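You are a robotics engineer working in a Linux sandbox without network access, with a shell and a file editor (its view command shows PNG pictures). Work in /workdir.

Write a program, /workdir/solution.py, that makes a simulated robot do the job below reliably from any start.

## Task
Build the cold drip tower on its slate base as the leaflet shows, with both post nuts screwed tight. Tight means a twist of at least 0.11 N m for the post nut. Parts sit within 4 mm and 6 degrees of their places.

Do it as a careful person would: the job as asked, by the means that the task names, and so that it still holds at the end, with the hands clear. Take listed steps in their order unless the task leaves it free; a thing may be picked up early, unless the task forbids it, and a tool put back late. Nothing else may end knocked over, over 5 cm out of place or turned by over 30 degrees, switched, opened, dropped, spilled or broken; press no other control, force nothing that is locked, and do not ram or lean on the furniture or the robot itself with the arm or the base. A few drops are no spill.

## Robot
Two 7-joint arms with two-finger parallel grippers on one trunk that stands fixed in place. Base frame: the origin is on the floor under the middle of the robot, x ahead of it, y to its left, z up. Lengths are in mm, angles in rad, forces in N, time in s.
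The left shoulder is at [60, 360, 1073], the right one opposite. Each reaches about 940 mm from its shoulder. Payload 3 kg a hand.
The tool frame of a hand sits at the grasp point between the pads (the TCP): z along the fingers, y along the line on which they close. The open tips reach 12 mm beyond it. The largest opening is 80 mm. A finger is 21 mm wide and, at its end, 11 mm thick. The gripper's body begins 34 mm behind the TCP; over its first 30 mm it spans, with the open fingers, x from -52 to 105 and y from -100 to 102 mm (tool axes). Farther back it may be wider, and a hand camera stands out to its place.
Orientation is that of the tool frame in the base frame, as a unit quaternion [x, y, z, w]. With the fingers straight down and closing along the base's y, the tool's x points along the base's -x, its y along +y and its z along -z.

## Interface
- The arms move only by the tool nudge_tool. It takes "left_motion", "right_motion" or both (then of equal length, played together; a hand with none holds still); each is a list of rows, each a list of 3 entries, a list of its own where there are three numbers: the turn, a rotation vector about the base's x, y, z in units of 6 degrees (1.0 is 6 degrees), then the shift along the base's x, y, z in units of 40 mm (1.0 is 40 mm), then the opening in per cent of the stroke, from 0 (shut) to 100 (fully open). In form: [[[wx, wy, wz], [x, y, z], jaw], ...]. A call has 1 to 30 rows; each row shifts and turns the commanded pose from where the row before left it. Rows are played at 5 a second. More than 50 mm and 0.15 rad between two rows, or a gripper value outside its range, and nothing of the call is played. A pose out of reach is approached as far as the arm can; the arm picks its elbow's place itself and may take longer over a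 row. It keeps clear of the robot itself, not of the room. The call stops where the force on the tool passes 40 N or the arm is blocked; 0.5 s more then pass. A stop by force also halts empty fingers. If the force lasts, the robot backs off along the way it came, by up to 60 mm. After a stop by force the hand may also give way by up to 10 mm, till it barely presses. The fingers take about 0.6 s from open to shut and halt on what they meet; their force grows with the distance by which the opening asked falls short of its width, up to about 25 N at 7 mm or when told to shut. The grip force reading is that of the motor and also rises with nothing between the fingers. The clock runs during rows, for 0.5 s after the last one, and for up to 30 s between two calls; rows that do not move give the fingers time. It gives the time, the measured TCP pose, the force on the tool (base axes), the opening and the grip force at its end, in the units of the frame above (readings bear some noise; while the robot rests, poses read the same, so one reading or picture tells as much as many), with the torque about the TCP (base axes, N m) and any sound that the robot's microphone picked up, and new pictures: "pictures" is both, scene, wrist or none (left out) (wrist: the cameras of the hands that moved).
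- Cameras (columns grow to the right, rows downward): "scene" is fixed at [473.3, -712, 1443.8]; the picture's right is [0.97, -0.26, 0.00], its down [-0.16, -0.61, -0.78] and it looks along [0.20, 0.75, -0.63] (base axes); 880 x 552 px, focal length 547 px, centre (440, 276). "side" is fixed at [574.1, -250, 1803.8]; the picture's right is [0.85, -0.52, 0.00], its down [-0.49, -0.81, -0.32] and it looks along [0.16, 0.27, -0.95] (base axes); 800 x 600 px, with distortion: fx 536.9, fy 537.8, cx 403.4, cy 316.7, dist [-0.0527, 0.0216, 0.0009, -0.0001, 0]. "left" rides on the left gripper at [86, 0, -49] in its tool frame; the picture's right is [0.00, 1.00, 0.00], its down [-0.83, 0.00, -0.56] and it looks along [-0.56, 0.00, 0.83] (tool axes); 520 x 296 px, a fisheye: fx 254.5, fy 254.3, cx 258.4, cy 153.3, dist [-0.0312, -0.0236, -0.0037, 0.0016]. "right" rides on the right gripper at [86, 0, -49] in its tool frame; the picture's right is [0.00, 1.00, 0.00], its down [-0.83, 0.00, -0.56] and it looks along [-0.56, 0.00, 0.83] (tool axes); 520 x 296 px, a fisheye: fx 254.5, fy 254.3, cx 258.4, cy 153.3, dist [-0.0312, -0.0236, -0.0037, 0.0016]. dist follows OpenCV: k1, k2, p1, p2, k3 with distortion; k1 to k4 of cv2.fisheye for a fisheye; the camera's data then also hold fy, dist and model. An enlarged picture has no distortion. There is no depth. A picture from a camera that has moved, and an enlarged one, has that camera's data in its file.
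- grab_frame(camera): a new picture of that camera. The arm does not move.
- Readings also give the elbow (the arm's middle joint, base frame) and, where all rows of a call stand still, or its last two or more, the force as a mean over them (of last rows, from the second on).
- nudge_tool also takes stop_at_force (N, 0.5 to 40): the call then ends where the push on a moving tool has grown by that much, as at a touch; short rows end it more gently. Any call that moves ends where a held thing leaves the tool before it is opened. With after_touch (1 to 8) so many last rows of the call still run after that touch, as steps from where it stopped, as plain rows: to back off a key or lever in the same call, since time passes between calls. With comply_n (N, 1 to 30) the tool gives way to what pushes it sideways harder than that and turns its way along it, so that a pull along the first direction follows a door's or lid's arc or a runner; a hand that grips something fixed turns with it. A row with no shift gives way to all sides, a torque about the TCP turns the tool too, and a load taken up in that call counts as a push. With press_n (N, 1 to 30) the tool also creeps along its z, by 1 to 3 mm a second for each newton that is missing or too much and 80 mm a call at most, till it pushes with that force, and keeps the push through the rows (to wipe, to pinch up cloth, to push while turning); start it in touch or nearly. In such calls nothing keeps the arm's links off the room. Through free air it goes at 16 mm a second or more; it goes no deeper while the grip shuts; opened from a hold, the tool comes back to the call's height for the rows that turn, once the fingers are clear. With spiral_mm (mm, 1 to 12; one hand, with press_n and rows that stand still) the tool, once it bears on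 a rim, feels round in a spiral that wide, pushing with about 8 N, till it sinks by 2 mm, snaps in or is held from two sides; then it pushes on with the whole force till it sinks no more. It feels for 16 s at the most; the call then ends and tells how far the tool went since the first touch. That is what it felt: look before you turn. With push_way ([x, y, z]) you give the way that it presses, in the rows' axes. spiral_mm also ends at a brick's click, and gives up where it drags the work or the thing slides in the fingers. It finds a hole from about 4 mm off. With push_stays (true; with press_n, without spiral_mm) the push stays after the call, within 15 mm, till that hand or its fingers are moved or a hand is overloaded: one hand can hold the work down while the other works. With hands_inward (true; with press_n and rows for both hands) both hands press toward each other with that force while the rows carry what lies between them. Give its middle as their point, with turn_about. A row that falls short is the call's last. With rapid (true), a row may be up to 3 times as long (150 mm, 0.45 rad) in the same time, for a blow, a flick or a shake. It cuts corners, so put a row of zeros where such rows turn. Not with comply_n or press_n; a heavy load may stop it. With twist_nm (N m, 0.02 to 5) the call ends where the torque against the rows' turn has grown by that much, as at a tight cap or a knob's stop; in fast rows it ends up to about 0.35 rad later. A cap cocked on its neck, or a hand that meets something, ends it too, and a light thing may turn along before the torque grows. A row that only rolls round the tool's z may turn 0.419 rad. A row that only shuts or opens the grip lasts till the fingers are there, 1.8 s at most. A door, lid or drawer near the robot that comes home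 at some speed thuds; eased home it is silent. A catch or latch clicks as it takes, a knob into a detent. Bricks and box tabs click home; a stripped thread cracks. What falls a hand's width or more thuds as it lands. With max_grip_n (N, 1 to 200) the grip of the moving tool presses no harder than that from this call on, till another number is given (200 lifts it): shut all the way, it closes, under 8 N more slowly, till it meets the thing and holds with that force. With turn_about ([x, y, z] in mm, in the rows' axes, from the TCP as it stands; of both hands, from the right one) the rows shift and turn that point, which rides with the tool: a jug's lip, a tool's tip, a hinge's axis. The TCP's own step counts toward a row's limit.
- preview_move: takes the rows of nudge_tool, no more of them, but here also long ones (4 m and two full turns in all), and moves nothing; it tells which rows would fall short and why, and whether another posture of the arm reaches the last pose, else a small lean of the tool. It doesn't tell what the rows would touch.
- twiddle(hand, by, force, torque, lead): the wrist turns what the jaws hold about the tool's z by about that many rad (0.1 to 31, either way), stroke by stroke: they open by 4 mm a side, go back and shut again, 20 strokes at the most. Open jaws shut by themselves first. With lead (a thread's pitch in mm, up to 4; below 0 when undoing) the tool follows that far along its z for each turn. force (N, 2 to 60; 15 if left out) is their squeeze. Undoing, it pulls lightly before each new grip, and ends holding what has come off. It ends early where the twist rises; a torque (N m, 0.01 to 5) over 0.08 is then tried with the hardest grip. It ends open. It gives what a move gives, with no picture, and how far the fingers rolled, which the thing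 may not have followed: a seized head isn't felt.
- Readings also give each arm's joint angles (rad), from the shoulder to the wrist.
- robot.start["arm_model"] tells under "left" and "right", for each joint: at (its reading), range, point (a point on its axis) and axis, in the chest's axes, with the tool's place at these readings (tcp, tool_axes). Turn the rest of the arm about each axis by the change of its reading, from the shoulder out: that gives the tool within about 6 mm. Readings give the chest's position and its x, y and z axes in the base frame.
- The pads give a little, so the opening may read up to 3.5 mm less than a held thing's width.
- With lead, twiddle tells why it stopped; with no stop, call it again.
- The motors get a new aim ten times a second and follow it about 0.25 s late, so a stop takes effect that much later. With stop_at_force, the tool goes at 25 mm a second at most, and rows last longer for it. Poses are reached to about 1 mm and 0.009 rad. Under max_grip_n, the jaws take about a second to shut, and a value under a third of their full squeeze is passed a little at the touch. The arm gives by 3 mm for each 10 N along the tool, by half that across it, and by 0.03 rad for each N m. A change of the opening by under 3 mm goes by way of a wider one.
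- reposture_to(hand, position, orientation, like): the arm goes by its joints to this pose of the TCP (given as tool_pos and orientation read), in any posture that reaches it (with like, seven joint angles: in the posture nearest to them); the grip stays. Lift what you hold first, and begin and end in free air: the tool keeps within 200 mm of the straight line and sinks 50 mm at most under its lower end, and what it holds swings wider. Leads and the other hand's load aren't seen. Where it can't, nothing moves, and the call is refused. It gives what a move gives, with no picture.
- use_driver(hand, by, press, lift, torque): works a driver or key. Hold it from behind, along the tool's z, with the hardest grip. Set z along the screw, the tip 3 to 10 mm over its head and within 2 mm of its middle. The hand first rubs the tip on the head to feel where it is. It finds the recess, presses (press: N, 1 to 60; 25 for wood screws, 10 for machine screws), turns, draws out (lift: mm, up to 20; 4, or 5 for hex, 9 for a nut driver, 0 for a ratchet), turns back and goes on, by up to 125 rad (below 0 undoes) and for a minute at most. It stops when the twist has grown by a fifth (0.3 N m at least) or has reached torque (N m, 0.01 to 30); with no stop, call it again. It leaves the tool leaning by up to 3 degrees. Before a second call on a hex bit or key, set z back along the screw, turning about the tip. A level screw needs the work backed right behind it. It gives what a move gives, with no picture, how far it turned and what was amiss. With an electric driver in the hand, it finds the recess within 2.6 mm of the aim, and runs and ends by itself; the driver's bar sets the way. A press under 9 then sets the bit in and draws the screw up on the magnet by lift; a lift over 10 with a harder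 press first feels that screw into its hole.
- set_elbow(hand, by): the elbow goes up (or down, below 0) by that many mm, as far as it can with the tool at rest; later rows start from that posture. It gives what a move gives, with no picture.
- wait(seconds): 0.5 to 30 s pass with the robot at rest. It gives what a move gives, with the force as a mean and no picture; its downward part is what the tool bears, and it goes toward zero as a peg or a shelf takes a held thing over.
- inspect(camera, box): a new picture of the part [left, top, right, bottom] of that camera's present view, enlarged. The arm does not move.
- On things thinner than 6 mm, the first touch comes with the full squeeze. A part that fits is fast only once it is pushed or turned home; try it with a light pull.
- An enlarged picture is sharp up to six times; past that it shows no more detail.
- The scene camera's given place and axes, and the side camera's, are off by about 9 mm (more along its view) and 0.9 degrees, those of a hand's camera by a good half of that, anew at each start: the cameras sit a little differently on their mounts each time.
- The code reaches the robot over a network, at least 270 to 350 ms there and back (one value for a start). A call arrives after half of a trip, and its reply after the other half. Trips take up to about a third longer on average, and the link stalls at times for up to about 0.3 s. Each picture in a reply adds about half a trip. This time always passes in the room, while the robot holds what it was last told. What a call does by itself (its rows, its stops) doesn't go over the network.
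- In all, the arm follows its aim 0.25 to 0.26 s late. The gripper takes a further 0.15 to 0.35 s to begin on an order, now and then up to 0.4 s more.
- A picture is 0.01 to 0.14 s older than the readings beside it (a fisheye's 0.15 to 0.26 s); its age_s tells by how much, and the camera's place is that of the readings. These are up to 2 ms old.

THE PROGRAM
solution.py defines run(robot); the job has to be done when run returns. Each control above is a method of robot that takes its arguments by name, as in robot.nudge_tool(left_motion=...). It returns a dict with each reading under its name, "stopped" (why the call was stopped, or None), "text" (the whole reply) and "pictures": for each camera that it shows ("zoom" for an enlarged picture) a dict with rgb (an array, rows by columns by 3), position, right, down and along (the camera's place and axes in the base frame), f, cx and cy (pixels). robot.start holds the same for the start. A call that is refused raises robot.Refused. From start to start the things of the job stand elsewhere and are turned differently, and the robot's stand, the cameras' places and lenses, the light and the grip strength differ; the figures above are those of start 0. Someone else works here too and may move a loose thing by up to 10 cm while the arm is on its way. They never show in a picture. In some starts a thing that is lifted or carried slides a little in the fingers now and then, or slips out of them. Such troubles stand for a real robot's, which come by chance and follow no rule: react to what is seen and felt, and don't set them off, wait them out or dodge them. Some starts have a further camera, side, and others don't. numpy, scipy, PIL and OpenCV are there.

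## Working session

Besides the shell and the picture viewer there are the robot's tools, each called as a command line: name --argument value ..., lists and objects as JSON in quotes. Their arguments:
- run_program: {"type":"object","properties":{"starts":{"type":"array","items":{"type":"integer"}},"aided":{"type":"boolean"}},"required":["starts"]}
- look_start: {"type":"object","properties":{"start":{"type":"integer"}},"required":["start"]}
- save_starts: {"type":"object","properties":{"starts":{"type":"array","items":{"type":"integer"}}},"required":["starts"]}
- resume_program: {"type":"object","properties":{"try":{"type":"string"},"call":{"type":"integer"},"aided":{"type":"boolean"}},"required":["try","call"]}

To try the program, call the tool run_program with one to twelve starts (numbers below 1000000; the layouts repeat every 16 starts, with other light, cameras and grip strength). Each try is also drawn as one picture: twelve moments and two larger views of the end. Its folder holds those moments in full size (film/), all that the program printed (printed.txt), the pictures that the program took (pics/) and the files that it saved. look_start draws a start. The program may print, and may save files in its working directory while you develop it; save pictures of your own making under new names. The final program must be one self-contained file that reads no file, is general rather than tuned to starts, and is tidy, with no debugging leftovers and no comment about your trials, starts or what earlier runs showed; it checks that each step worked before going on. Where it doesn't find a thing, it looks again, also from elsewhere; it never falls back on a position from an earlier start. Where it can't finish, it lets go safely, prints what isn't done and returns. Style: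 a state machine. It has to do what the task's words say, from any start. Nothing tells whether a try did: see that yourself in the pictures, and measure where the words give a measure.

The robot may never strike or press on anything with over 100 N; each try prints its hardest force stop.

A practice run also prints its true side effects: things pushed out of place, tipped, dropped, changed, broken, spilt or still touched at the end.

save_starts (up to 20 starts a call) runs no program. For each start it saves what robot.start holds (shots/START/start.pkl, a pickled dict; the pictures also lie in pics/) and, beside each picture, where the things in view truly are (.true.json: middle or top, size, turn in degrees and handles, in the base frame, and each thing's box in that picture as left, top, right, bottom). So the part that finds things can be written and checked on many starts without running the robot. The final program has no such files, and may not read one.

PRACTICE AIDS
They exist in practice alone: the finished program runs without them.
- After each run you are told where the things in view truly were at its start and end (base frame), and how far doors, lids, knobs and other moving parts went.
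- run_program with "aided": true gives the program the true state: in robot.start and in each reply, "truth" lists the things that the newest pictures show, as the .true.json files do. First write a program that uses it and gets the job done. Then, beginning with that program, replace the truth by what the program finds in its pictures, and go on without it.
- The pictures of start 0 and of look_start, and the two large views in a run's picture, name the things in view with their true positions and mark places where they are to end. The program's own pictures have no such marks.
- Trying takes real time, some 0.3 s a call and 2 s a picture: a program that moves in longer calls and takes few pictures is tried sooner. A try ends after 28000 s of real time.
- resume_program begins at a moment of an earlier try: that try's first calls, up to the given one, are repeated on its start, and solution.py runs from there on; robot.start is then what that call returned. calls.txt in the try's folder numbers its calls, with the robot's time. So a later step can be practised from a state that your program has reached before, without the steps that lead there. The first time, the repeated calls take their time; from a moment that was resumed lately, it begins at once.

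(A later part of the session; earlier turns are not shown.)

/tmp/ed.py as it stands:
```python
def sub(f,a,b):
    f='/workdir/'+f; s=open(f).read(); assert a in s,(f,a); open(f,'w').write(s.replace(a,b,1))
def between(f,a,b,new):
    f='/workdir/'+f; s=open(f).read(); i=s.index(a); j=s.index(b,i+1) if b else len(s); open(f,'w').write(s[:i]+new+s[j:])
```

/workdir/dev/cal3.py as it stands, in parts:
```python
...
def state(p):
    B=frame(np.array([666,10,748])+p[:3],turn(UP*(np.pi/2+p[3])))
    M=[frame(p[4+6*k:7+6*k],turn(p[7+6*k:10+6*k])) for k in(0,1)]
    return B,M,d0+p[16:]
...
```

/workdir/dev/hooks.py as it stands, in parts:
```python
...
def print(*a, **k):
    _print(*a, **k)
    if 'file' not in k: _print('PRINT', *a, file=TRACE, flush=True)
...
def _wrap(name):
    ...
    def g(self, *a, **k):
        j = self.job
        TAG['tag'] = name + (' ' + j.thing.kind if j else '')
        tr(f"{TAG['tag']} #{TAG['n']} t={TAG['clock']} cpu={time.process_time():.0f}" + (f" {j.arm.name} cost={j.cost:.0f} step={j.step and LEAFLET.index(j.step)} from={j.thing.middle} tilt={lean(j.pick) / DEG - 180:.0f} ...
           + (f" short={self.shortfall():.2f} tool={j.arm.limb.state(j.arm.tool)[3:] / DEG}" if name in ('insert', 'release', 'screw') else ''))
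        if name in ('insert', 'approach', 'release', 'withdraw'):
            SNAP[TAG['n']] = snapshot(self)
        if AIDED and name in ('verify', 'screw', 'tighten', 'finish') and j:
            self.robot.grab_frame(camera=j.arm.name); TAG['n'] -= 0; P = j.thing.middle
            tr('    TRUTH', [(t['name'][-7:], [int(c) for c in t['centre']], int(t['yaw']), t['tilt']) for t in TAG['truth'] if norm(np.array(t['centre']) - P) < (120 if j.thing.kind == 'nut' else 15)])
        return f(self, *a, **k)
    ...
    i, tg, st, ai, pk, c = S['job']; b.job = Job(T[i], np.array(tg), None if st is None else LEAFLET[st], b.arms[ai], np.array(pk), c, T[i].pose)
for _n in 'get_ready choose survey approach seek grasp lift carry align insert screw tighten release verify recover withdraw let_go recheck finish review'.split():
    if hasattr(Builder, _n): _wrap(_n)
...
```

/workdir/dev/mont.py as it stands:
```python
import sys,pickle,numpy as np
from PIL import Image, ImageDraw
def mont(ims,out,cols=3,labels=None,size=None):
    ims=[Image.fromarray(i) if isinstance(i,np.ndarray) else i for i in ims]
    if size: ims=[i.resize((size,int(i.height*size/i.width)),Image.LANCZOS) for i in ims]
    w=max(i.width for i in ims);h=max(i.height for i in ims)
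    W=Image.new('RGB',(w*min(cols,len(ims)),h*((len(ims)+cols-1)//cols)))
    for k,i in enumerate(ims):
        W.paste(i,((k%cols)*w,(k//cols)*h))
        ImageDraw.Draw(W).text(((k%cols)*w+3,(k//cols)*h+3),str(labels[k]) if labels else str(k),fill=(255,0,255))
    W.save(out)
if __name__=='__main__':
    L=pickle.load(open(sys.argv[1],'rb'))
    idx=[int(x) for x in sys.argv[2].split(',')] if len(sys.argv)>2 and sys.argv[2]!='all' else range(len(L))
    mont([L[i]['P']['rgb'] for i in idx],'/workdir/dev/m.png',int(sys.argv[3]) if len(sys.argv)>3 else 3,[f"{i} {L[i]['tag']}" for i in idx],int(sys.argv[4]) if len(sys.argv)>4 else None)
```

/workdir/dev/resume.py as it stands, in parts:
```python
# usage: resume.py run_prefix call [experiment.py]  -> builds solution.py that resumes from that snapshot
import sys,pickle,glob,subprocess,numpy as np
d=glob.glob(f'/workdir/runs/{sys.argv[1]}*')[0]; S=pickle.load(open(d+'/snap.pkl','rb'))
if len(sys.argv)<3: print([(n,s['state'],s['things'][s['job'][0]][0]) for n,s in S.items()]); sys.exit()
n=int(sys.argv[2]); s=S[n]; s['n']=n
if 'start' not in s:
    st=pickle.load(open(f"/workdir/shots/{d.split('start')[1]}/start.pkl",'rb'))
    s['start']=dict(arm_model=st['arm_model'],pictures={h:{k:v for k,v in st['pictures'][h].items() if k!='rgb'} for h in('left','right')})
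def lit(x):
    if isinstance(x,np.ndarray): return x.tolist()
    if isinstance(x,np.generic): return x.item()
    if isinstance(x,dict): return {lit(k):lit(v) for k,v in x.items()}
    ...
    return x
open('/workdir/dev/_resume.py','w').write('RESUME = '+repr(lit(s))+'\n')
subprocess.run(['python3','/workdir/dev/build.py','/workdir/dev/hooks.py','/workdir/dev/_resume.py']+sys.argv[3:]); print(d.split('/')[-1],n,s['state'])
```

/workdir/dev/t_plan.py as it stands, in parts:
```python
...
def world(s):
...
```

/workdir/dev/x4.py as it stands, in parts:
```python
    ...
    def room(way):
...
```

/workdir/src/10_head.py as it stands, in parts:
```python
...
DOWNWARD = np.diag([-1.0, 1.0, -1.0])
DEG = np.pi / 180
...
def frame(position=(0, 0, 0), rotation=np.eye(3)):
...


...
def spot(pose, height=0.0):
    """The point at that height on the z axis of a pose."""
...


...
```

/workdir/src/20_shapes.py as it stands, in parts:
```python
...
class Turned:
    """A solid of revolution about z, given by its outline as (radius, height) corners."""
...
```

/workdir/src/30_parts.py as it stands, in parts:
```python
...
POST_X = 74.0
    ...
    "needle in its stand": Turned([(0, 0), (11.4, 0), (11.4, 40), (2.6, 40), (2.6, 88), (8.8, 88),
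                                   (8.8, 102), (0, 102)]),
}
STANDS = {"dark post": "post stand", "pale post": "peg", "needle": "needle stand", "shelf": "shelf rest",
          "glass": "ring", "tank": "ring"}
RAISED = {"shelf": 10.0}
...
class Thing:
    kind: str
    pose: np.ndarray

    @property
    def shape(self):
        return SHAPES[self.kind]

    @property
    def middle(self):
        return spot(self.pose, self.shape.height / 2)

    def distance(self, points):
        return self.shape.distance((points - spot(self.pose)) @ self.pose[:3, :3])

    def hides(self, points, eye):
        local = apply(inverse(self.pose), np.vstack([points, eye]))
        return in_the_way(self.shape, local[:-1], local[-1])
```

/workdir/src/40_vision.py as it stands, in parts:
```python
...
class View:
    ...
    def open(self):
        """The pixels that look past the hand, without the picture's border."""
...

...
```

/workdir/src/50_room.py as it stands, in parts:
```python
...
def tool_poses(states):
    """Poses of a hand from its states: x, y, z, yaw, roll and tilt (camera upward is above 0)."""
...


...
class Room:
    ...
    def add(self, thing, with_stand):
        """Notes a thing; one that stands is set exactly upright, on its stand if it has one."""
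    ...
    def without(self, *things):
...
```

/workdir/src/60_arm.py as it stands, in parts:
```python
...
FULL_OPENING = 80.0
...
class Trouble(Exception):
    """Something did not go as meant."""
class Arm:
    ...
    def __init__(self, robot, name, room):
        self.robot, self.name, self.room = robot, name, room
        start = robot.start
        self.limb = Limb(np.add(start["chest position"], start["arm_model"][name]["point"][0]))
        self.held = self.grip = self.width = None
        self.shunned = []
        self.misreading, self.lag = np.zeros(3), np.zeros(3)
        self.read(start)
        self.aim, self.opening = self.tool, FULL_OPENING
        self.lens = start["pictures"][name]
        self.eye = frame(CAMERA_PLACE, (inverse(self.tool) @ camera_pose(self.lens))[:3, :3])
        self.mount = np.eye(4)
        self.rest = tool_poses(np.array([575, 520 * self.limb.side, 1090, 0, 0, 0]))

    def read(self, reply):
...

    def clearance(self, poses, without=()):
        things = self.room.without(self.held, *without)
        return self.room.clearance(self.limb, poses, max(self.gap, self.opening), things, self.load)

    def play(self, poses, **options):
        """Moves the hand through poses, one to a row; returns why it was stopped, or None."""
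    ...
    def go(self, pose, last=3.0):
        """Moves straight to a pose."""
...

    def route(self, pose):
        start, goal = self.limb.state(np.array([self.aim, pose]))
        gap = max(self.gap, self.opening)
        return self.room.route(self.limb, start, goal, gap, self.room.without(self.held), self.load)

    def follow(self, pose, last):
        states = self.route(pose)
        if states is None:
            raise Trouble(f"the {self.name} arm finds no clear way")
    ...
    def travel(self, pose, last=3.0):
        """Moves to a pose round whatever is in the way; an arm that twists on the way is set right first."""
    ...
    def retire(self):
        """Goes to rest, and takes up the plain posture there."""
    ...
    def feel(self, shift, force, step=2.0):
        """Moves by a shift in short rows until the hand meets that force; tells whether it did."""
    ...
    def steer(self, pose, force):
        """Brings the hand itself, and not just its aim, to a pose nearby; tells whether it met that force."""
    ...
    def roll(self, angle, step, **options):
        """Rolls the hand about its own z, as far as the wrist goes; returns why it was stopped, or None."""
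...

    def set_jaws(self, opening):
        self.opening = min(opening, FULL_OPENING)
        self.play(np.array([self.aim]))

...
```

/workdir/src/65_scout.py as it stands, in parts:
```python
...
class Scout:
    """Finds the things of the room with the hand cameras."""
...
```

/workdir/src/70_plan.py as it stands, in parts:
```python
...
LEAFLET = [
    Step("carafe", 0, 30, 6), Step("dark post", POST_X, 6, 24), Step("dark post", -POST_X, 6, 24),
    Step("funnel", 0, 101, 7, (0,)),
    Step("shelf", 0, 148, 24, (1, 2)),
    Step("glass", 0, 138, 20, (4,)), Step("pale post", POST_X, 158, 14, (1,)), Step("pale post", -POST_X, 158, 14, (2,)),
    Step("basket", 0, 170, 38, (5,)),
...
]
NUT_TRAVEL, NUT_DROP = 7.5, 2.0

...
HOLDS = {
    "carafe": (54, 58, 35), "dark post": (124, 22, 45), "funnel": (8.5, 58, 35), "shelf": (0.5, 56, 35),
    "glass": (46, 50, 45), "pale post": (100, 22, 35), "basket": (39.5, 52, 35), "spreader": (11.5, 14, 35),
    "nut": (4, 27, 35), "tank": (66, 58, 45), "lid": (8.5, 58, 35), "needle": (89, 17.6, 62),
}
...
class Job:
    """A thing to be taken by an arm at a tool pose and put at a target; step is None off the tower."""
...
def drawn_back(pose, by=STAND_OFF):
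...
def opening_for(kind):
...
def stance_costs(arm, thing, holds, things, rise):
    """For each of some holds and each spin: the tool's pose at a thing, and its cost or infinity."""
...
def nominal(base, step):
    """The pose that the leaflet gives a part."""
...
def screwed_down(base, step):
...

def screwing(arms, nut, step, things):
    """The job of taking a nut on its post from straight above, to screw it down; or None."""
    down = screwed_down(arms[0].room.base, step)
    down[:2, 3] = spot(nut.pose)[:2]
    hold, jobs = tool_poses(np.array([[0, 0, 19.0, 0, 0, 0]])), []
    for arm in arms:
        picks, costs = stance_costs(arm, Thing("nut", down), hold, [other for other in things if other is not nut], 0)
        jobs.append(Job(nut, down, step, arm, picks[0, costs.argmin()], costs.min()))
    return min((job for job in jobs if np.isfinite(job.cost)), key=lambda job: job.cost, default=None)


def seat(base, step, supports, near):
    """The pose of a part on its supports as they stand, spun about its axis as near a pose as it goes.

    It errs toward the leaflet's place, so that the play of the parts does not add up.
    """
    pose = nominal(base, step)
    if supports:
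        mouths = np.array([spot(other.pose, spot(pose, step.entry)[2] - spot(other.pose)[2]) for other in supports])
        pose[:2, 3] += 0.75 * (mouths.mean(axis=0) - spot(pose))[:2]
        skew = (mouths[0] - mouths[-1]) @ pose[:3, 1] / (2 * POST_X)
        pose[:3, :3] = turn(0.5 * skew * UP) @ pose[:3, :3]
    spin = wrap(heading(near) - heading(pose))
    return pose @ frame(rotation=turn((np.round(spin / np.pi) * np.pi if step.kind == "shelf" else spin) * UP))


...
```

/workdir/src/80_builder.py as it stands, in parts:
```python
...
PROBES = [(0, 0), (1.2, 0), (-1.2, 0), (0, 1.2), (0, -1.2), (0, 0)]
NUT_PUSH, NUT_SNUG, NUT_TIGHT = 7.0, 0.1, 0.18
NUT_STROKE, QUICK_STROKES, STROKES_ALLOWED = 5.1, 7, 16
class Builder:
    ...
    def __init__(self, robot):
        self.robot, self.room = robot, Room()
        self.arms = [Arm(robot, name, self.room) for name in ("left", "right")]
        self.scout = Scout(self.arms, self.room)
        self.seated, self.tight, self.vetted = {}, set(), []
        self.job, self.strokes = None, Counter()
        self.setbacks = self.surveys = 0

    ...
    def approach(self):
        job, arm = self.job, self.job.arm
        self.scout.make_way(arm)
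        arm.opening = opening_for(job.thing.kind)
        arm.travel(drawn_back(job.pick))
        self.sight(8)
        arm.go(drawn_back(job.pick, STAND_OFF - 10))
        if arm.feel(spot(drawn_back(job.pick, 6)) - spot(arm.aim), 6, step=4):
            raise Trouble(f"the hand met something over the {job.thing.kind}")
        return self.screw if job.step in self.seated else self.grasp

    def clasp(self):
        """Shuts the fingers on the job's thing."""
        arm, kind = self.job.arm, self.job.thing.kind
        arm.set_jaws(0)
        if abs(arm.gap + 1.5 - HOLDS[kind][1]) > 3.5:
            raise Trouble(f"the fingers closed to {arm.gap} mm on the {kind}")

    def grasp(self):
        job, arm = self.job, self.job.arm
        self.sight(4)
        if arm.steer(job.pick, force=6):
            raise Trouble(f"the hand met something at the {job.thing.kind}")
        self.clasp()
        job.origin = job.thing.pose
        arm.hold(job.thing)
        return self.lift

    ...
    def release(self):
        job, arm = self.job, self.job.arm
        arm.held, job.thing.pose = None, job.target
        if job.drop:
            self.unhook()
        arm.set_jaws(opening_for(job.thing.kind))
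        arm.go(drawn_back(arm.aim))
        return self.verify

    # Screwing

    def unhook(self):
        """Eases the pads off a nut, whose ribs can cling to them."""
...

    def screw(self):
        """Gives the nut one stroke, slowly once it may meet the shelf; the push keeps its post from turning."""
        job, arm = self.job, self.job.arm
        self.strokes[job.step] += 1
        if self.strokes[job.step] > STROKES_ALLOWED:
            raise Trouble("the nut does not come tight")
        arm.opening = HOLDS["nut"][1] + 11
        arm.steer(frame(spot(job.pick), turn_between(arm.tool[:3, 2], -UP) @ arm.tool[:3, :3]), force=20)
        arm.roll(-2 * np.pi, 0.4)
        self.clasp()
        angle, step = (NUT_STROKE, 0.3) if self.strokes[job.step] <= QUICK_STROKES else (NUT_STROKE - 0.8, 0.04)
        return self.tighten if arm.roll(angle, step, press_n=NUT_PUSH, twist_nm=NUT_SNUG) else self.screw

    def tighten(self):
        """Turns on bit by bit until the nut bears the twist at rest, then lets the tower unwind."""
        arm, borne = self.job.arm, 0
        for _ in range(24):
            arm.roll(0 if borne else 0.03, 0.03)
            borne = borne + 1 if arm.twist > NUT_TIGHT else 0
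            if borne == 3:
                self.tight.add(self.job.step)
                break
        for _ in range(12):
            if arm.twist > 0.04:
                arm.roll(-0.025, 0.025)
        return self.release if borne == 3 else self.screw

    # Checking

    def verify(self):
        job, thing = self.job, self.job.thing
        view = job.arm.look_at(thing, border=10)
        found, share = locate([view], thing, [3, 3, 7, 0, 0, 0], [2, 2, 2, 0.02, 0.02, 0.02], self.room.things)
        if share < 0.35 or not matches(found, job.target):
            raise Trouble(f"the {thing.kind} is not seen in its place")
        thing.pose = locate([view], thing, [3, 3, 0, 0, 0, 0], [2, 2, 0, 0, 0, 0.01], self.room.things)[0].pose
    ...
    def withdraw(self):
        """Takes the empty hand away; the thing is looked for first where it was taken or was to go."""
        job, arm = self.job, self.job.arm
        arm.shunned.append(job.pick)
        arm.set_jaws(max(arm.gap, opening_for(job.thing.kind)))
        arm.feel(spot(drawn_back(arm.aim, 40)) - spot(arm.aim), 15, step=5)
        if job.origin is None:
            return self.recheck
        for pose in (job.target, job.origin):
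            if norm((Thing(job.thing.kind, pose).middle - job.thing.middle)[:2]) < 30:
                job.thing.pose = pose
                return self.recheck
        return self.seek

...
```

```bash
cd /workdir; cat dev/vis.py dev/t_plan2.py dev/t_find.py dev/build.py /tmp/ed.py; ls dev/*.pkl | head -30
```

```text
import glob,pickle,sys,time,json
for f in sorted(glob.glob('/workdir/src/*.py')): exec(compile(open(f).read(),f,'exec'))
sys.path.insert(0,'/workdir/dev')
from mont import mont
np.set_printoptions(precision=2,suppress=True,linewidth=170)
def mkview(l,mount=None):
    if 'png' in l:
        s=l['stated']; P=dict(rgb=cv2.imdecode(np.frombuffer(l['png'],np.uint8),1),f=l['f'],cx=l['c'][0],cy=l['c'][1],position=s[:3,3],right=s[:3,0],down=s[:3,1],along=s[:3,2])
        return View(P,l['mount'] if mount is None else mount,l['tool'],l['gap'])
    h=l['tag'].split('@')[1]; st=l['st']
    tool=frame(st[h+'_tool_pos'],Rotation.from_quat(st[h+'_orientation']).as_matrix())
    return View(l['P'],np.eye(4) if mount is None else mount,tool,st[h+'_finger_gap'])
def draw(view,things,others=(),z=1,gamma=0.8,apart=5):
    im=cv2.resize((255*(view.rgb/255.)**gamma).astype(np.uint8),None,fx=z,fy=z,interpolation=cv2.INTER_CUBIC)
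    for t in things:
        for u in outline(view,t,others,apart)[1]:
            u=np.round((u+0.5)*z-0.5).astype(int); im[u[1]:u[1]+(1 if z>1 else 2),u[0]:u[0]+2]=(0,255,0)
    return im
KIND={'dark post':'dark post','pale post':'pale post','tower shelf':'shelf','amber carafe':'carafe','carafe funnel':'funnel','brew glass':'glass','coffee basket':'basket','copper spreader':'spreader','blue water tank':'tank','tank lid':'lid','drip needle':'needle','post nut':'nut'}
Y0={0:10,1:60,2:-40,3:10,4:10,5:-40,6:-90,7:10,8:-140,9:-40,10:-40,11:-90,12:60,13:-40,14:10,15:-40}
def truth(s):
    T={}
    for f in glob.glob(f'/workdir/shots/{s%16}/pics/*.true.json'):
        d=json.load(open(f)); d=d.get('things',d) if isinstance(d,dict) else d
        for t in d: T[(t['name'],tuple(t['centre']))]=t
    return [Thing(KIND[t['name']],frame([*t['centre'][:2],t['foot_top_z'][0]],turn(UP*np.pi/2))) for t in T.values()]
exec(open('/workdir/dev/t_plan.py').read().split("if __name__")[0])
for s in map(int,sys.argv[1:]):
    room,arms,loose=world(s); out=[]; t0=time.time(); seated={}; vetted=[]
    for t in loose:
        if t.kind=='shelf': room.things.append(Thing('shelf rest',shifted(t.pose,-10*UP)))
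    for a in arms: a.aim=a.tool=a.rest
    while len(seated)<16 and len(out)<26:
        j=next_job(arms,room,seated,vetted)
        if not j: out.append('STUCK'); break
        t=j.thing; g=inverse(t.pose)@j.pick; a=j.arm
        tl=np.degrees(np.arccos(min(1,-g[2,2])))*np.sign(g[2,0]); sh=norm(g[:2,3])
        for b in arms:
            if b is not a and b.aim is not b.rest:
                if b.route(b.rest) is None: out.append('NOREST')
                b.aim=b.rest
        a.gap=a.opening=opening_for(t.kind); r=a.route(drawn_back(j.pick)); 
        a.tool=j.pick; a.hold(t); a.aim=shifted(j.pick,HOLDS[t.kind][2]*UP); a.gap=HOLDS[t.kind][1]; a.opening=0
        P,C=stance_costs(a,Thing(t.kind,j.target),inverse(a.grip)[None],room.without(t),HOVER+j.entry); p=P[0,C.argmin()]
        r2=a.route(shifted(p,(HOVER+j.entry)*UP)); a.held=None; a.aim=drawn_back(p); a.gap=a.opening=opening_for(t.kind)
        out.append(('' if j.step else '*')+f"{t.kind[:3]}{j.arm.name[0].upper()}{j.cost:.0f}"+(f"t{tl:.0f}" if abs(tl)>1 else '')+(f"s{sh:.0f}" if sh>1 else '')+('' if r is not None else '!R1')+('' if r2 is not None else '!R2'))
        t.pose=j.target
        if j.step: seated[j.step]=t
    print(s,' '.join(out),'%.0fs'%(time.time()-t0),flush=True)
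exec(open('/workdir/dev/vis.py').read())
ORDER=['shelf']*2+['pale post']*2+['dark post']*2+['tank','spreader','carafe','lid','needle','basket','funnel','nut','nut','ring','ring','glass']
for s in map(int,sys.argv[1:]):
    L,bp=pickle.load(open(f'dev/surv{s}.pkl','rb')); room=Room(); room.base=Thing('base',bp); room.things=[room.base]
    V=[mkview(l) for l in L if l['tag']=='survey']; T=truth(s)+[Thing('ring',frame([710,Y0[s]+d,748])) for d in(-165,165)]
    out=[]; t0=time.time()
    for kind in dict.fromkeys(ORDER):
        n=ORDER.count(kind); F=search(V,kind,room,room.places(4),room.things,count=n+2)
        err=[min(norm(f.middle-t.middle) for t in T if t.kind==kind) for f,c in F]
        room.things+=[f for (f,c),e in zip(F[:n],err) if e<8]
        wrong=[c for (f,c),e in zip(F,err) if e>=8]
        out.append(kind[:4]+' '+','.join(('%.0f'%(c*100))+('!' if e>=8 else '(%.0f)'%e if e>2.5 else '') for (f,c),e in zip(F[:n],err))+'/%.0f'%(100*max(wrong+[0])))
    print(s,' '.join(out),'%.0fs'%(time.time()-t0),flush=True)
import sys,glob
src=''.join(open(f).read() for f in sorted(glob.glob('/workdir/src/*.py')))
for extra in sys.argv[1:]: src+='\n\n'+open(extra).read()
open('/workdir/solution.py','w').write(src); compile(src,'solution.py','exec'); print(len(src.splitlines()),'lines')
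def sub(f,a,b):
    f='/workdir/'+f; s=open(f).read(); assert a in s,(f,a); open(f,'w').write(s.replace(a,b,1))
def between(f,a,b,new):
    f='/workdir/'+f; s=open(f).read(); i=s.index(a); j=s.index(b,i+1) if b else len(s); open(f,'w').write(s[:i]+new+s[j:])
dev/surv0.pkl
dev/surv1.pkl
dev/surv10.pkl
dev/surv11.pkl
dev/surv12.pkl
dev/surv13.pkl
dev/surv14.pkl
dev/surv15.pkl
dev/surv2.pkl
dev/surv3.pkl
dev/surv4.pkl
dev/surv5.pkl
dev/surv6.pkl
dev/surv7.pkl
dev/surv8.pkl
dev/surv9.pkl
```

```bash
cd /workdir; cat dev/t_plan.py | head -14; cat > /tmp/e1.py <<'E'
exec(open('/tmp/ed.py').read())
sub('src/30_parts.py','''                                   (8.8, 102), (0, 102)]),
}
STANDS''','''                                   (8.8, 102), (0, 102)]),
    "turning hand": Turned([(0, -12), (50, -12), (50, 30), (118, 30), (118, 170), (150, 170), (150, 300), (0, 300)]),
}
STANDS''')
sub('src/30_parts.py','''(0, -12), (50, -12), (50, 30)''','''(0, 0), (50, 0), (50, 30)''')
sub('src/60_arm.py','''        self.held = self.grip = self.width = None
''','''        self.other = self.held = self.grip = self.width = None
''')
sub('src/60_arm.py','''    def clearance(self, poses, without=()):
        things = self.room.without(self.held, *without)
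        return self.room.clearance(self.limb, poses, max(self.gap, self.opening), things, self.load)
''','''    @property
    def sweep(self):
        """The space that the hand fills when it rolls."""
        return Thing("turning hand", self.tool @ frame(rotation=DOWNWARD))

    def clearance(self, poses):
        things = self.room.without(self.held)
        return self.room.clearance(self.limb, poses, max(self.gap, self.opening), things, self.load)
''')
sub('src/60_arm.py','''    def route(self, pose):
        start, goal = self.limb.state(np.array([self.aim, pose]))
        gap = max(self.gap, self.opening)
        return self.room.route(self.limb, start, goal, gap, self.room.without(self.held), self.load)

    def follow(self, pose, last):
        states = self.route(pose)
''','''    def route(self, pose, *hands):
        start, goal = self.limb.state(np.array([self.aim, pose]))
        things = self.room.without(self.held) + list(hands)
        return self.room.route(self.limb, start, goal, max(self.gap, self.opening), things, self.load)

    def follow(self, pose, last):
        states = self.route(pose, self.other.sweep)
''')
between('src/70_plan.py','def screwing(','def seat(','''def screwing(arms, nut, step, things):
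    """The job of taking a nut from straight above to screw it down, for the arm on its side; or None."""
    base = arms[0].room.base
    down = screwed_down(base, step)
    down[:2, 3] = spot(nut.pose)[:2]
    arm = max(arms, key=lambda arm: arm.limb.side * (spot(down) - spot(base.pose))[1])
    hold = tool_poses(np.array([[0, 0, 19.0, 0, 0, 0]]))
    picks, costs = stance_costs(arm, Thing("nut", down), hold, [other for other in things if other is not nut], 0)
    return Job(nut, down, step, arm, picks[0, costs.argmin()], costs.min()) if np.isfinite(costs.min()) else None


def bracing(arm, shelf, things):
    """The tool pose at which an arm holds the upper shelf by one end, clear of the other hand; or None."""
    tilts = np.array([-35, -45, -55, -65, 55, 65, 75]) * DEG
    holds = tool_poses(np.array([[POST_X * np.sign(tilt), 0, 6, 0, 0, tilt] for tilt in tilts]))
    others = [other for other in things if other is not shelf] + [arm.other.sweep]
    poses, costs = stance_costs(arm, shelf, holds, others, 0)
    costs += 3 * tilts[:, None] ** 2
    return poses.reshape(-1, 4, 4)[costs.argmin()] if np.isfinite(costs.min()) else None


''')
sub('src/70_plan.py','''NUT_TRAVEL, NUT_DROP''','''UPPER_SHELF = LEAFLET[10]
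NUT_TRAVEL, NUT_DROP''')
sub('src/80_builder.py','''        self.scout = Scout(self.arms, self.room)
''','''        self.arms[0].other, self.arms[1].other = self.arms[::-1]
        self.scout = Scout(self.arms, self.room)
''')
sub('src/80_builder.py','''        self.job, self.strokes = None, Counter()
''','''        self.job, self.helper, self.strokes = None, None, Counter()
''')
sub('src/80_builder.py','''        return self.screw if job.step in self.seated else self.grasp

    def clasp(self):
        """Shuts the fingers on the job's thing."""
        arm, kind = self.job.arm, self.job.thing.kind
        arm.set_jaws(0)
        if abs(arm.gap + 1.5 - HOLDS[kind][1]) > 3.5:
            raise Trouble(f"the fingers closed to {arm.gap} mm on the {kind}")
''','''        return self.brace if job.step in self.seated else self.grasp

    @staticmethod
    def clasp(arm, kind):
        """Shuts the fingers on a thing of some kind."""
        arm.set_jaws(0)
        if abs(arm.gap + 1.5 - HOLDS[kind][1]) > 3.5:
            raise Trouble(f"the fingers closed to {arm.gap} mm on the {kind}")
''')
sub('src/80_builder.py','''        self.clasp()
        job.origin''','''        self.clasp(arm, job.thing.kind)
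        job.origin''')
sub('src/80_builder.py','''        self.clasp()
        angle''','''        self.clasp(arm, "nut")
        angle''')
sub('src/80_builder.py','''    def screw(self):
''','''    def brace(self):
        """The other hand holds the shelf, which the nut would else drag round until the far post tips."""
        helper = self.job.arm.other
        pose = bracing(helper, self.seated[UPPER_SHELF], self.room.things)
        if pose is None:
            raise Trouble("the shelf can't be held")
        helper.opening = FULL_OPENING
        helper.travel(drawn_back(pose))
        self.helper = helper
        if helper.steer(pose, force=5):
            helper.shunned.append(pose)
            raise Trouble("the hand met something at the shelf")
        self.clasp(helper, "shelf")
        return self.screw

    def unbrace(self):
        helper, self.helper = self.helper, None
        helper.set_jaws(FULL_OPENING)
        helper.feel(spot(drawn_back(helper.aim)) - spot(helper.aim), 15, step=5)
        helper.retire()

    def screw(self):
''')
between('src/80_builder.py','    def tighten(self):','    # Checking','''    def tighten(self):
        """Turns on bit by bit until the nut bears the twist at rest, then eases off."""
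        arm = self.job.arm
        for _ in range(24):
            arm.roll(0.04, 0.04)
            if arm.twist > NUT_TIGHT and arm.resting_twist() > NUT_TIGHT:
                self.tight.add(self.job.step)
                break
        for _ in range(8):
            if arm.twist > 0.05:
                arm.roll(-0.015, 0.015)
        return self.release if self.job.step in self.tight else self.screw

''')
sub('src/60_arm.py','''    def set_jaws(self, opening):''','''    def resting_twist(self):
        self.play(np.array([self.aim] * 6))
        return self.twist

    def set_jaws(self, opening):''')
sub('src/80_builder.py','''        if job.drop:
            self.unhook()
        arm.set_jaws(opening_for(job.thing.kind))
        arm.go(drawn_back(arm.aim))
''','''        if job.drop:
            self.unhook()
        arm.set_jaws(opening_for(job.thing.kind))
        if self.helper:
            self.unbrace()
        arm.go(drawn_back(arm.aim))
''')
sub('src/80_builder.py','''        arm.set_jaws(max(arm.gap, opening_for(job.thing.kind)))
''','''        arm.set_jaws(max(arm.gap, opening_for(job.thing.kind)))
        if self.helper:
            self.unbrace()
''')
sub('src/80_builder.py','NUT_PUSH, NUT_SNUG, NUT_TIGHT = 7.0, 0.1, 0.18','NUT_PUSH, NUT_SNUG, NUT_TIGHT = 7.0, 0.1, 0.22')
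sub('dev/hooks.py',"insert screw tighten release","insert brace screw tighten release")
sub('dev/hooks.py',"name in ('verify', 'screw', 'tighten', 'finish')","name in ('verify', 'screw', 'tighten', 'finish', 'release')")
sub('dev/hooks.py',"if name in ('insert', 'approach', 'release', 'withdraw'):","if name in ('insert', 'approach', 'release', 'withdraw', 'brace'):")
E
python3 /tmp/e1.py; grep -n "clearance(" src/*.py
```

```text
exec(open('/workdir/dev/vis.py').read())
class Fake: pass
def world(s):
    r=Fake(); r.start=pickle.load(open(f'/workdir/shots/{s}/start.pkl','rb')); room=Room(); arms=[Arm(r,n,room) for n in('left','right')]
    room.base=Thing('base',frame([665,Y0[s],748],turn(UP*np.pi/2))); T=truth(s)
    for t in T:
        if s==7 and t.kind=='nut' and t.middle[1]>400: t.pose=resting('nut',turn(UP*np.pi/2)@turn([0,84*DEG,0]),np.array([605.,409]),740)
        if s==4 and t.kind=='basket': R=turn(UP*np.pi/2)@turn([0,22*DEG,0]); t.pose=frame(np.array([831,402,769])-24*R[:,2],R)
    room.things=[room.base]+T+[Thing('ring',frame([710,Y0[s]+d,748])) for d in(-165,165)]+[Thing(STANDS[t.kind],t.pose) for t in T if t.kind in("needle","dark post","pale post")]
    return room,arms,T
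if __name__=='__main__':
  for s in map(int,sys.argv[1:]):
    room,arms,loose=world(s); out=[]; t0=time.time()
    for st in LEAFLET:
src/50_room.py:144:    def clearance(self, limb, poses, gap, things, load=None):
src/50_room.py:161:        end_gaps, end_leeway = self.clearance(limb, tool_poses(np.array([start, goal])), gap, things, load)
src/50_room.py:166:            clear, leeway = self.clearance(limb, tool_poses(states), gap, things, load)
src/60_arm.py:57:    def clearance(self, poses):
src/60_arm.py:59:        return self.room.clearance(self.limb, poses, max(self.gap, self.opening), things, self.load)
src/65_scout.py:28:            clear, leeway = arm.clearance(poses)
src/65_scout.py:75:                if arm.clearance(pose)[0] > 20:
src/70_plan.py:102:        gaps, slack = room.clearance(arm.limb, moved, opening, things)
```

```bash
cd /workdir; sed -i "s/for n in('left','right')\]$/for n in('left','right')]; arms[0].other,arms[1].other=arms[::-1]/" dev/t_plan.py; cat > dev/t_brace.py <<'E'
exec(open('/workdir/dev/t_plan.py').read().split("if __name__")[0])
for s in map(int,sys.argv[1:]):
    room,arms,loose=world(s); out=[]
    built={st:Thing(st.kind,nominal(room.base,st)) for st in LEAFLET[:13]}
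    room.things=[t for t in room.things if t.kind not in {st.kind for st in built}]+list(built.values())
    for st in LEAFLET[11:13]:
        for a in arms: a.aim=a.tool=a.rest
        j=screwing(arms,built[st],st,room.things); a=j.arm; a.aim=a.tool=drawn_back(j.pick,6); h=a.other; t0=time.time()
        p=bracing(h,built[UPPER_SHELF],room.things)
        if p is None: out.append('NONE'); continue
        h.gap=h.opening=80; r=h.route(drawn_back(p),a.sweep); c,l=room.clearance(h.limb,p[None],80,room.without(built[UPPER_SHELF])+[a.sweep])
        h.aim=drawn_back(p); r2=h.route(h.rest,a.sweep)
        out.append(f"{h.name} {(h.limb.state(p)*[1,1,1,1/DEG,1/DEG,1/DEG]).round()} clear {c[0]:.0f} lee {l[0]:.0f} route {r is not None and len(r)} {r2 is not None and len(r2)} {time.time()-t0:.1f}s")
    print(s,' | '.join(out))
E
python3 dev/t_brace.py 0 1 2 6 8 12 14
```

```text
0 right [ 665.  -64. 1030.   90.    0.  -55.] clear 13 lee 155 route 2 2 0.1s | left [ 665.   84. 1030.  -90.    0.  -55.] clear 13 lee 159 route 2 2 0.1s
1 right [ 665.  -14. 1030.   90.    0.  -55.] clear 13 lee 144 route 2 2 0.1s | left [ 665.  134. 1030.  -90.    0.  -55.] clear 13 lee 152 route 2 2 0.1s
2 right [ 665. -114. 1030.   90.    0.  -55.] clear 13 lee 154 route 2 2 0.1s | left [ 665.   34. 1030.  -90.    0.  -55.] clear 13 lee 148 route 2 2 0.1s
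6 right [ 665. -164. 1030.   90.    0.  -55.] clear 13 lee 149 route 2 2 0.1s | left [ 665.  -16. 1030.  -90.    0.  -55.] clear 13 lee 137 route 2 2 0.1s
8 right [ 665. -214. 1030.   90.    0.  -55.] clear 13 lee 148 route 2 2 0.1s | left [ 665.  -66. 1030.  -90.    0.  -55.] clear 13 lee 122 route 2 2 0.1s
12 right [ 665.  -14. 1030.   90.    0.  -55.] clear 13 lee 144 route 2 2 0.1s | left [ 665.  134. 1030.  -90.    0.  -55.] clear 13 lee 152 route 2 2 0.1s
14 right [ 665.  -64. 1030.   90.    0.  -55.] clear 13 lee 155 route 2 2 0.1s | left [ 665.   84. 1030.  -90.    0.  -55.] clear 13 lee 159 route 2 2 0.1s
```

```bash
cd /workdir; python3 dev/resume.py 022_start16 332; sed -n 328,336p runs/022_start16/calls.txt | cut -c1-120
```

```text
1977 lines
022_start16 332 approach
328 856.2 s nudge_tool
329 857.4 s nudge_tool
330 859.8 s nudge_tool
331 860.1 s grab_frame
332 860.7 s inspect
333 867.4 s nudge_tool
334 872.3 s nudge_tool
335 872.6 s inspect
336 874.4 s nudge_tool
```

resume_program --try "022_start16" --call 332 --aided true

```text
start 16: the program ran to its end; ended at 2293 s after 713 calls; force stops 0; side effects: none; picture: runs/023_start16/film.png
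truly, at the start (base frame, mm): dark post middle [825.0, 335.0, 831.0], turned -90.0 degrees; pale post middle [745.0, 335.0, 819.0], turned -90.0 degrees; tower shelf middle [825.0, 135.0, 763.0], turned -90.0 degrees; dark post middle [825.0, -315.0, 831.0], turned -90.0 degrees; pale post middle [745.0, -315.0, 819.0], turned -90.0 degrees; tower shelf middle [825.0, -115.0, 763.0], turned -90.0 degrees; amber carafe middle [588.0, 195.0, 787.0], turned 41.0 degrees; carafe funnel middle [541.0, 32.0, 756.0], turned 147.0 degrees; brew glass middle [580.0, 347.0, 783.0], turned -55.0 degrees; coffee basket middle [689.0, 366.0, 772.0], turned 171.0 degrees; copper spreader middle [665.0, -293.0, 759.0], turned 70.0 degrees; blue water tank middle [710.0, -155.0, 793.0], turned -90.0 degrees; tank lid middle [571.0, -304.0, 757.0], turned 64.0 degrees; drip needle middle [605.0, -231.0, 799.0], turned -90.0 degrees; post nut middle [870.0, 404.0, 750.0], turned 98.0 degrees; post nut middle [890.0, -345.0, 758.0], turned 50.0 degrees
truly, at the end (base frame, mm): dark post middle [666.0, 84.0, 837.0], turned -116.0 degrees; pale post middle [665.0, 84.0, 977.0], turned 49.0 degrees; tower shelf middle [665.0, 10.0, 901.0], turned -91.0 degrees; dark post middle [665.0, -64.0, 837.0], turned -59.0 degrees; pale post middle [665.0, -64.0, 977.0], turned -91.0 degrees; tower shelf middle [666.0, 9.0, 1029.0], turned -90.0 degrees; amber carafe middle [665.0, 11.0, 817.0], turned 41.0 degrees; carafe funnel middle [665.0, 10.0, 857.0], turned 179.0 degrees; brew glass middle [666.0, 11.0, 921.0], turned -51.0 degrees; coffee basket middle [689.0, 366.0, 772.0], turned 171.0 degrees; copper spreader middle [667.0, 10.0, 960.0], turned -10.0 degrees; blue water tank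 middle [709.0, -155.0, 793.0], turned -91.0 degrees; tank lid middle [571.0, -304.0, 757.0], turned 64.0 degrees; drip needle middle [605.0, -231.0, 799.0], turned -90.0 degrees; post nut middle [870.0, 404.0, 750.0], turned 98.0 degrees; post nut middle [665.0, 84.0, 1044.0], turned 61.0 degrees
screw: the nut does not come tight
screw: the nut does not come tight
screw: the nut does not come tight
screw: the nut does not come tight
screw: the nut does not come tight
screw: the nut does not come tight
screw: the nut does not come tight
screw: the nut does not come tight
screw: the nut does not come tight
screw: the nut does not come tight
screw: the nut does not come tight
screw: the nut does not come tight
screw: the nut does not come tight
screw: the nut does not come tight
screw: the nut does not come tight
screw: the nut does not come tight
not done: nut, tank, lid, needle, tightening a nut
```

```bash
cd /workdir; cat > dev/f.sh <<'E'
#!/bin/bash
# usage: f.sh run lines [width]
sed -n $2p /workdir/runs/$1*/trace.txt | sed -e "s/nudge_tool //; s/'stop_at_force': //; s/(left hand)//; s/(right hand)//; s/  */ /g; s/share=/s/; s/credit=/c/; s/stopped in row/STOP/; s/Q \[.*//; s/{'press_n': 7.0, 'twist_nm': 0.1}/PRESS/" | cut -c1-${3:-200}
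E
chmod +x dev/f.sh; dev/f.sh 023 1,100 170
```

```text
approach nut #333 t=0 cpu=1 left cost=6 step=11 from=[ 666.5 85.3 1052.1] tilt=0
 v0 nut s0.81 c0.70 d=[-0.5 -2.2 -0. ] at=[ 666. 83.2 1042.2] lean=[ 0. -0.]
 #338 {6} p=[663.9, 84.9, 1061.7] F=[0.0, -0.3, 0.4] M=[0.0, 0.05, 0.01] gap=47.4 
brace nut #338 t=864.6 cpu=2
 #340 {5} p=[665.7, -63.5, 1031.7] F=[-0.4, 0.2, 0.6] M=[0.02, -0.04, 0.03] gap=79.9 
screw nut #341 t=877.2 cpu=2 short=7.48 tool=[-45.6 0.1 0.3]
 TRUTH [('le post', [665, 84, 977], -90, 0), ('r shelf', [666, 11, 1029], -90, 0), ('preader', [668, 10, 960], -10, 0), ('ost nut', [665, 84, 1051], 84, 0)]
 #343 {20} p=[666.0, 82.7, 1053.6] F=[0.7, -0.3, 0.5] M=[0.03, 0.01, 0.01] gap=38.4 
 #346 PRESS p=[666.0, 83.3, 1052.5] F=[0.0, 0.7, 7.9] M=[0.05, 0.02, 0.01] gap=25.5 
screw nut #346 t=887.5 cpu=2 short=7.48 tool=[-221. 0.1 0.5]
 TRUTH [('le post', [666, 84, 977], -98, 0), ('r shelf', [665, 11, 1029], -90, 0), ('preader', [667, 10, 960], -10, 0), ('ost nut', [666, 83, 1050], 152, 0)]
 #348 {20} p=[665.2, 83.8, 1053.1] F=[1.1, 0.5, -0.3] M=[-0.01, 0.0, 0.0] gap=37.9 
 #351 PRESS p=[666.0, 82.7, 1051.9] F=[0.5, 1.2, 6.3] M=[0.08, 0.0, -0.01] gap=26.2 
screw nut #351 t=898.5 cpu=2 short=7.48 tool=[-221.5 -0.2 -0.2]
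 TRUTH [('le post', [665, 84, 977], -106, 0), ('r shelf', [665, 11, 1029], -90, 0), ('preader', [667, 10, 960], -10, 0), ('ost nut', [665, 84, 1049], -133, 0)]
 #353 {20} p=[664.6, 84.1, 1053.4] F=[0.3, 0.2, -0.5] M=[-0.01, 0.01, 0.02] gap=38.3 
 #356 PRESS p=[665.0, 83.5, 1052.8] F=[-1.2, 0.7, 5.3] M=[-0.01, 0.04, 0.01] gap=25.1 
screw nut #356 t=910.0 cpu=2 short=7.48 tool=[-220.7 0.5 0.3]
 TRUTH [('le post', [665, 84, 977], -110, 0), ('r shelf', [665, 11, 1029], -90, 0), ('preader', [667, 10, 960], -10, 0), ('ost nut', [665, 83, 1048], -60, 0)]
 #358 {20} p=[665.3, 83.6, 1052.6] F=[-0.4, 0.0, 0.4] M=[-0.02, 0.01, 0.03] gap=38.1 
 #361 PRESS p=[666.1, 83.2, 1051.5] F=[-0.2, -1.0, 7.9] M=[0.0, 0.11, -0.02] gap=26.3 
screw nut #361 t=921.1 cpu=2 short=7.48 tool=[-220.6 -0.1 -0.1]
 TRUTH [('le post', [665, 84, 977], -119, 0), ('r shelf', [665, 11, 1029], -90, 0), ('preader', [667, 10, 960], -10, 0), ('ost nut', [665, 84, 1047], 12, 0)]
 #363 {20} p=[664.6, 83.2, 1052.5] F=[0.1, 0.2, -0.2] M=[0.01, -0.01, -0.02] gap=37.8 
 #366 PRESS p=[664.8, 83.2, 1052.2] F=[0.4, 1.4, 6.8] M=[0.0, -0.01, -0.04] gap=25.5 
screw nut #366 t=932.7 cpu=2 short=7.48 tool=[-219.7 -0.2 -0.1]
 TRUTH [('le post', [665, 84, 977], -125, 0), ('r shelf', [665, 10, 1029], -90, 0), ('preader', [667, 10, 960], -10, 0), ('ost nut', [664, 83, 1046], 83, 0)]
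 #368 {20} p=[666.0, 84.0, 1052.7] F=[0.2, -0.2, 0.3] M=[0.02, 0.01, -0.01] gap=38.2 
 #371 PRESS p=[666.5, 83.6, 1051.8] F=[0.4, 0.4, 6.2] M=[-0.02, 0.01, 0.0] gap=25.2 
screw nut #371 t=943.8 cpu=2 short=7.48 tool=[-219.5 0. -0.1]
 TRUTH [('le post', [666, 83, 977], -136, 0), ('r shelf', [665, 10, 1029], -90, 0), ('preader', [668, 10, 960], -10, 0), ('ost nut', [666, 83, 1046], 154, 0)]
 #373 {20} p=[664.8, 83.7, 1052.5] F=[1.0, -0.1, 0.5] M=[0.05, 0.03, 0.0] gap=38.1 
 #376 PRESS p=[665.2, 83.5, 1051.3] F=[0.0, -0.1, 6.6] M=[-0.05, 0.02, -0.01] gap=25.5 
screw nut #376 t=955.2 cpu=2 short=7.48 tool=[-219.3 0.5 0.2]
 TRUTH [('le post', [665, 84, 977], -143, 0), ('r shelf', [665, 11, 1029], -90, 0), ('preader', [667, 10, 960], -10, 0), ('ost nut', [664, 84, 1045], -135, 0)]
 #378 {20} p=[665.0, 83.3, 1053.2] F=[-0.1, -0.1, 0.2] M=[-0.03, 0.0, -0.02] gap=37.9 
 #381 PRESS p=[665.3, 83.3, 1053.4] F=[0.6, 1.8, 8.5] M=[0.1, 0.05, 0.04] gap=24.7 
 #382 PRESS p=[664.9, 83.9, 1053.2] F=[-0.4, 1.9, 6.0] M=[-0.03, 0.07, 0.01] gap=24.7 
 #383 PRESS p=[665.8, 83.5, 1052.6] F=[0.8, 3.8, 8.8] M=[-0.04, 0.03, 0.01] gap=24.7 
 #384 PRESS p=[664.7, 83.3, 1052.6] F=[0.5, 0.1, 1.5] M=[-0.01, 0.0, -0.05] gap=24.9 STOP 9 : TORQUE
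tighten nut #384 t=987.4 cpu=3
 TRUTH [('le post', [664, 83, 977], -149, 0), ('r shelf', [664, 10, 1029], -89, 0), ('preader', [667, 9, 960], -10, 0), ('ost nut', [664, 83, 1044], 2, 0)]
 #386 {} p=[665.1, 83.5, 1052.6] F=[0.3, 1.3, 1.0] M=[-0.02, 0.01, 0.11] gap=24.9 
 #387 {} p=[665.2, 83.5, 1052.6] F=[-0.3, 0.9, 0.9] M=[0.04, 0.02, 0.07] gap=24.9 
 #388 {} p=[664.9, 83.5, 1052.6] F=[0.7, -0.7, 0.4] M=[-0.01, 0.05, 0.09] gap=24.9 
 #389 {} p=[664.2, 83.5, 1052.6] F=[0.9, -1.0, 0.5] M=[0.01, -0.01, 0.07] gap=24.9 
 #390 {} p=[664.6, 83.3, 1052.6] F=[0.9, -0.6, 0.1] M=[0.05, 0.01, 0.14] gap=24.9 
 #391 {} p=[664.8, 83.3, 1052.6] F=[1.3, 0.1, -0.2] M=[-0.01, 0.02, 0.09] gap=24.9 
 #392 {} p=[665.0, 83.3, 1052.6] F=[0.8, -0.2, 1.7] M=[0.02, -0.01, 0.11] gap=24.9 
 #393 {} p=[665.2, 83.3, 1052.6] F=[0.2, 0.4, -0.5] M=[-0.02, 0.03, 0.12] gap=24.9 
 #394 {} p=[665.0, 83.3, 1052.5] F=[0.4, 0.3, 0.4] M=[-0.01, 0.03, 0.13] gap=24.9 
 #395 {} p=[665.2, 83.2, 1052.5] F=[0.5, 0.1, 0.4] M=[-0.03, 0.01, 0.16] gap=24.9 
 #396 {} p=[664.5, 83.2, 1052.6] F=[0.7, -0.6, 0.3] M=[-0.02, 0.02, 0.11] gap=24.9 
 #397 {} p=[664.9, 83.1, 1052.5] F=[-0.8, -1.3, 0.6] M=[0.0, -0.01, 0.11] gap=24.9 
 #398 {} p=[665.0, 83.1, 1052.5] F=[1.0, -0.5, 0.9] M=[0.01, 0.01, 0.12] gap=24.9 
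 #399 {} p=[665.1, 83.0, 1052.5] F=[0.6, -0.9, 0.2] M=[0.01, -0.01, 0.11] gap=24.9 
 #400 {} p=[665.2, 82.9, 1052.5] F=[-0.8, 0.0, 0.0] M=[0.05, -0.03, 0.1] gap=24.9 
 #401 {} p=[665.2, 82.9, 1052.5] F=[0.5, -0.6, 0.4] M=[-0.03, -0.03, 0.11] gap=24.9 
 #402 {} p=[665.2, 83.4, 1052.5] F=[0.1, -2.3, 0.1] M=[-0.02, 0.0, 0.14] gap=24.9 
 #403 {} p=[664.5, 83.2, 1052.5] F=[0.8, -2.3, -0.9] M=[0.0, -0.03, 0.09] gap=24.9 
 #404 {} p=[664.9, 83.3, 1052.5] F=[0.6, -2.3, 0.7] M=[-0.01, 0.04, 0.13] gap=24.9 
 #405 {} p=[665.0, 83.3, 1052.4] F=[0.8, -2.0, 0.0] M=[-0.05, -0.03, 0.15] gap=24.9 
 #406 {} p=[665.1, 82.9, 1052.5] F=[0.8, -0.2, 0.7] M=[-0.03, 0.02, 0.17] gap=24.9 
 #407 {} p=[664.5, 82.9, 1052.5] F=[1.0, 0.2, 0.7] M=[-0.03, -0.05, 0.21] gap=24.9 
 #408 {} p=[664.8, 83.2, 1052.4] F=[1.2, -1.9, -0.2] M=[0.04, 0.03, 0.15] gap=24.9 
 #409 {} p=[664.9, 82.8, 1052.4] F=[-0.3, -1.4, 0.2] M=[0.03, 0.01, 0.14] gap=24.9 
 #410 {} p=[664.7, 83.2, 1052.4] F=[-0.8, -2.9, 0.3] M=[-0.02, 0.0, -0.08] gap=24.9 
screw nut #410 t=1018.8 cpu=3 short=7.48 tool=[-208.7 -0.3 0.1]
 TRUTH [('le post', [664, 84, 977], -156, 0), ('r shelf', [664, 11, 1029], -90, 0), ('preader', [667, 10, 960], -10, 0), ('ost nut', [664, 84, 1044], -53, 0)]
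 #412 {20} p=[665.2, 83.8, 1053.4] F=[0.6, -0.5, 0.5] M=[-0.01, -0.01, -0.02] gap=37.8 
 #415 PRESS p=[665.4, 83.7, 1053.0] F=[-2.2, 2.0, 0.2] M=[0.01, -0.02, -0.16] gap=25.5 STOP 2 : TORQUE
tighten nut #415 t=1027.0 cpu=3
 TRUTH [('le post', [665, 83, 977], -157, 0), ('r shelf', [665, 10, 1029], -90, 0), ('preader', [667, 9, 960], -10, 0), ('ost nut', [665, 83, 1044], -51, 0)]
 #417 {} p=[665.8, 83.7, 1053.0] F=[0.2, 0.9, 0.5] M=[0.0, -0.01, 0.17] gap=25.4 
 #418 {} p=[665.9, 83.7, 1053.0] F=[-0.3, 0.2, -0.8] M=[0.02, 0.0, 0.15] gap=25.4 
 #419 {} p=[666.0, 83.7, 1053.0] F=[0.3, -0.1, -0.2] M=[0.01, -0.02, 0.12] gap=25.4 
 #420 {} p=[666.0, 83.7, 1053.0] F=[0.2, -0.9, -0.3] M=[0.02, 0.02, 0.22] gap=25.4 
 #421 {} p=[665.9, 83.7, 1053.0] F=[-0.3, 0.5, -0.6] M=[0.0, -0.01, 0.06] gap=25.4 
 #422 {} p=[666.2, 83.8, 1053.0] F=[-0.3, 0.0, 0.3] M=[0.01, 0.03, 0.18] gap=25.4 
 #423 {} p=[665.5, 83.9, 1053.0] F=[1.0, -0.9, 1.2] M=[-0.01, -0.01, 0.17] gap=25.4 
 #424 {} p=[665.8, 83.7, 1053.0] F=[0.2, 0.6, 0.2] M=[0.01, -0.02, 0.14] gap=25.4 
 #425 {} p=[665.9, 83.7, 1053.0] F=[0.4, 0.5, -0.1] M=[-0.01, -0.03, 0.15] gap=25.4 
 #426 {} p=[666.0, 83.7, 1053.0] F=[-0.4, -0.1, -0.2] M=[0.03, -0.03, 0.14] gap=25.0 
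 #427 {} p=[666.1, 83.7, 1053.0] F=[-0.2, -0.2, -0.2] M=[0.02, 0.03, 0.13] gap=24.7 
 #428 {} p=[666.1, 83.7, 1053.0] F=[0.4, -0.6, 0.5] M=[0.02, -0.02, 0.15] gap=24.8 
 #429 {} p=[666.2, 83.6, 1053.0] F=[-0.8, -0.2, 1.1] M=[-0.03, -0.02, 0.18] gap=24.8 
 #430 {} p=[666.2, 83.6, 1053.0] F=[-0.2, -0.7, -0.1] M=[-0.01, 0.0, 0.17] gap=24.8 
 #431 {} p=[666.2, 83.6, 1053.0] F=[0.1, -0.2, 0.1] M=[0.0, -0.03, 0.12] gap=24.8 
 #432 {} p=[666.3, 83.6, 1053.0] F=[0.9, 0.3, -0.2] M=[0.0, -0.04, 0.16] gap=24.8 
 #433 {} p=[665.6, 83.8, 1053.0] F=[-0.6, -0.7, -1.1] M=[-0.02, 0.05, 0.18] gap=24.8 
 #434 {} p=[666.0, 83.7, 1052.9] F=[1.0, -0.8, 0.5] M=[0.01, 0.02, 0.19] gap=24.8 
 #435 {} p=[666.1, 83.6, 1052.9] F=[0.6, -1.2, 0.1] M=[0.02, -0.02, 0.14] gap=24.8 
 #436 {} p=[666.1, 83.5, 1052.9] F=[-1.2, -0.2, 0.2] M=[0.01, -0.02, 0.19] gap=24.8 
 #437 {} p=[666.1, 83.7, 1052.9] F=[-0.6, -1.5, -0.4] M=[-0.02, -0.02, 0.19] gap=24.8 
 #438 {} p=[665.9, 83.6, 1052.9] F=[-0.1, -0.3, 0.3] M=[0.01, -0.02, 0.21] gap=24.8 
 #439 {} p=[666.1, 83.5, 1052.9] F=[0.1, -0.1, -0.1] M=[-0.01, -0.02, 0.19] gap=24.8 
 #440 {} p=[666.2, 83.5, 1052.9] F=[0.0, -0.7, 0.7] M=[-0.03, 0.0, 0.2] gap=24.8 
 #441 {} p=[665.7, 83.6, 1052.9] F=[1.1, -0.6, 0.4] M=[0.01, 0.0, 0.27] gap=24.8 
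 #442 {} p=[665.6, 83.5, 1052.9] F=[0.6, -0.8, -0.1] M=[0.0, 0.0, 0.07] gap=24.8 
 #443 {} p=[665.2, 83.6, 1053.1] F=[0.4, -1.9, -0.5] M=[0.02, 0.02, -0.13] gap=24.8 
```

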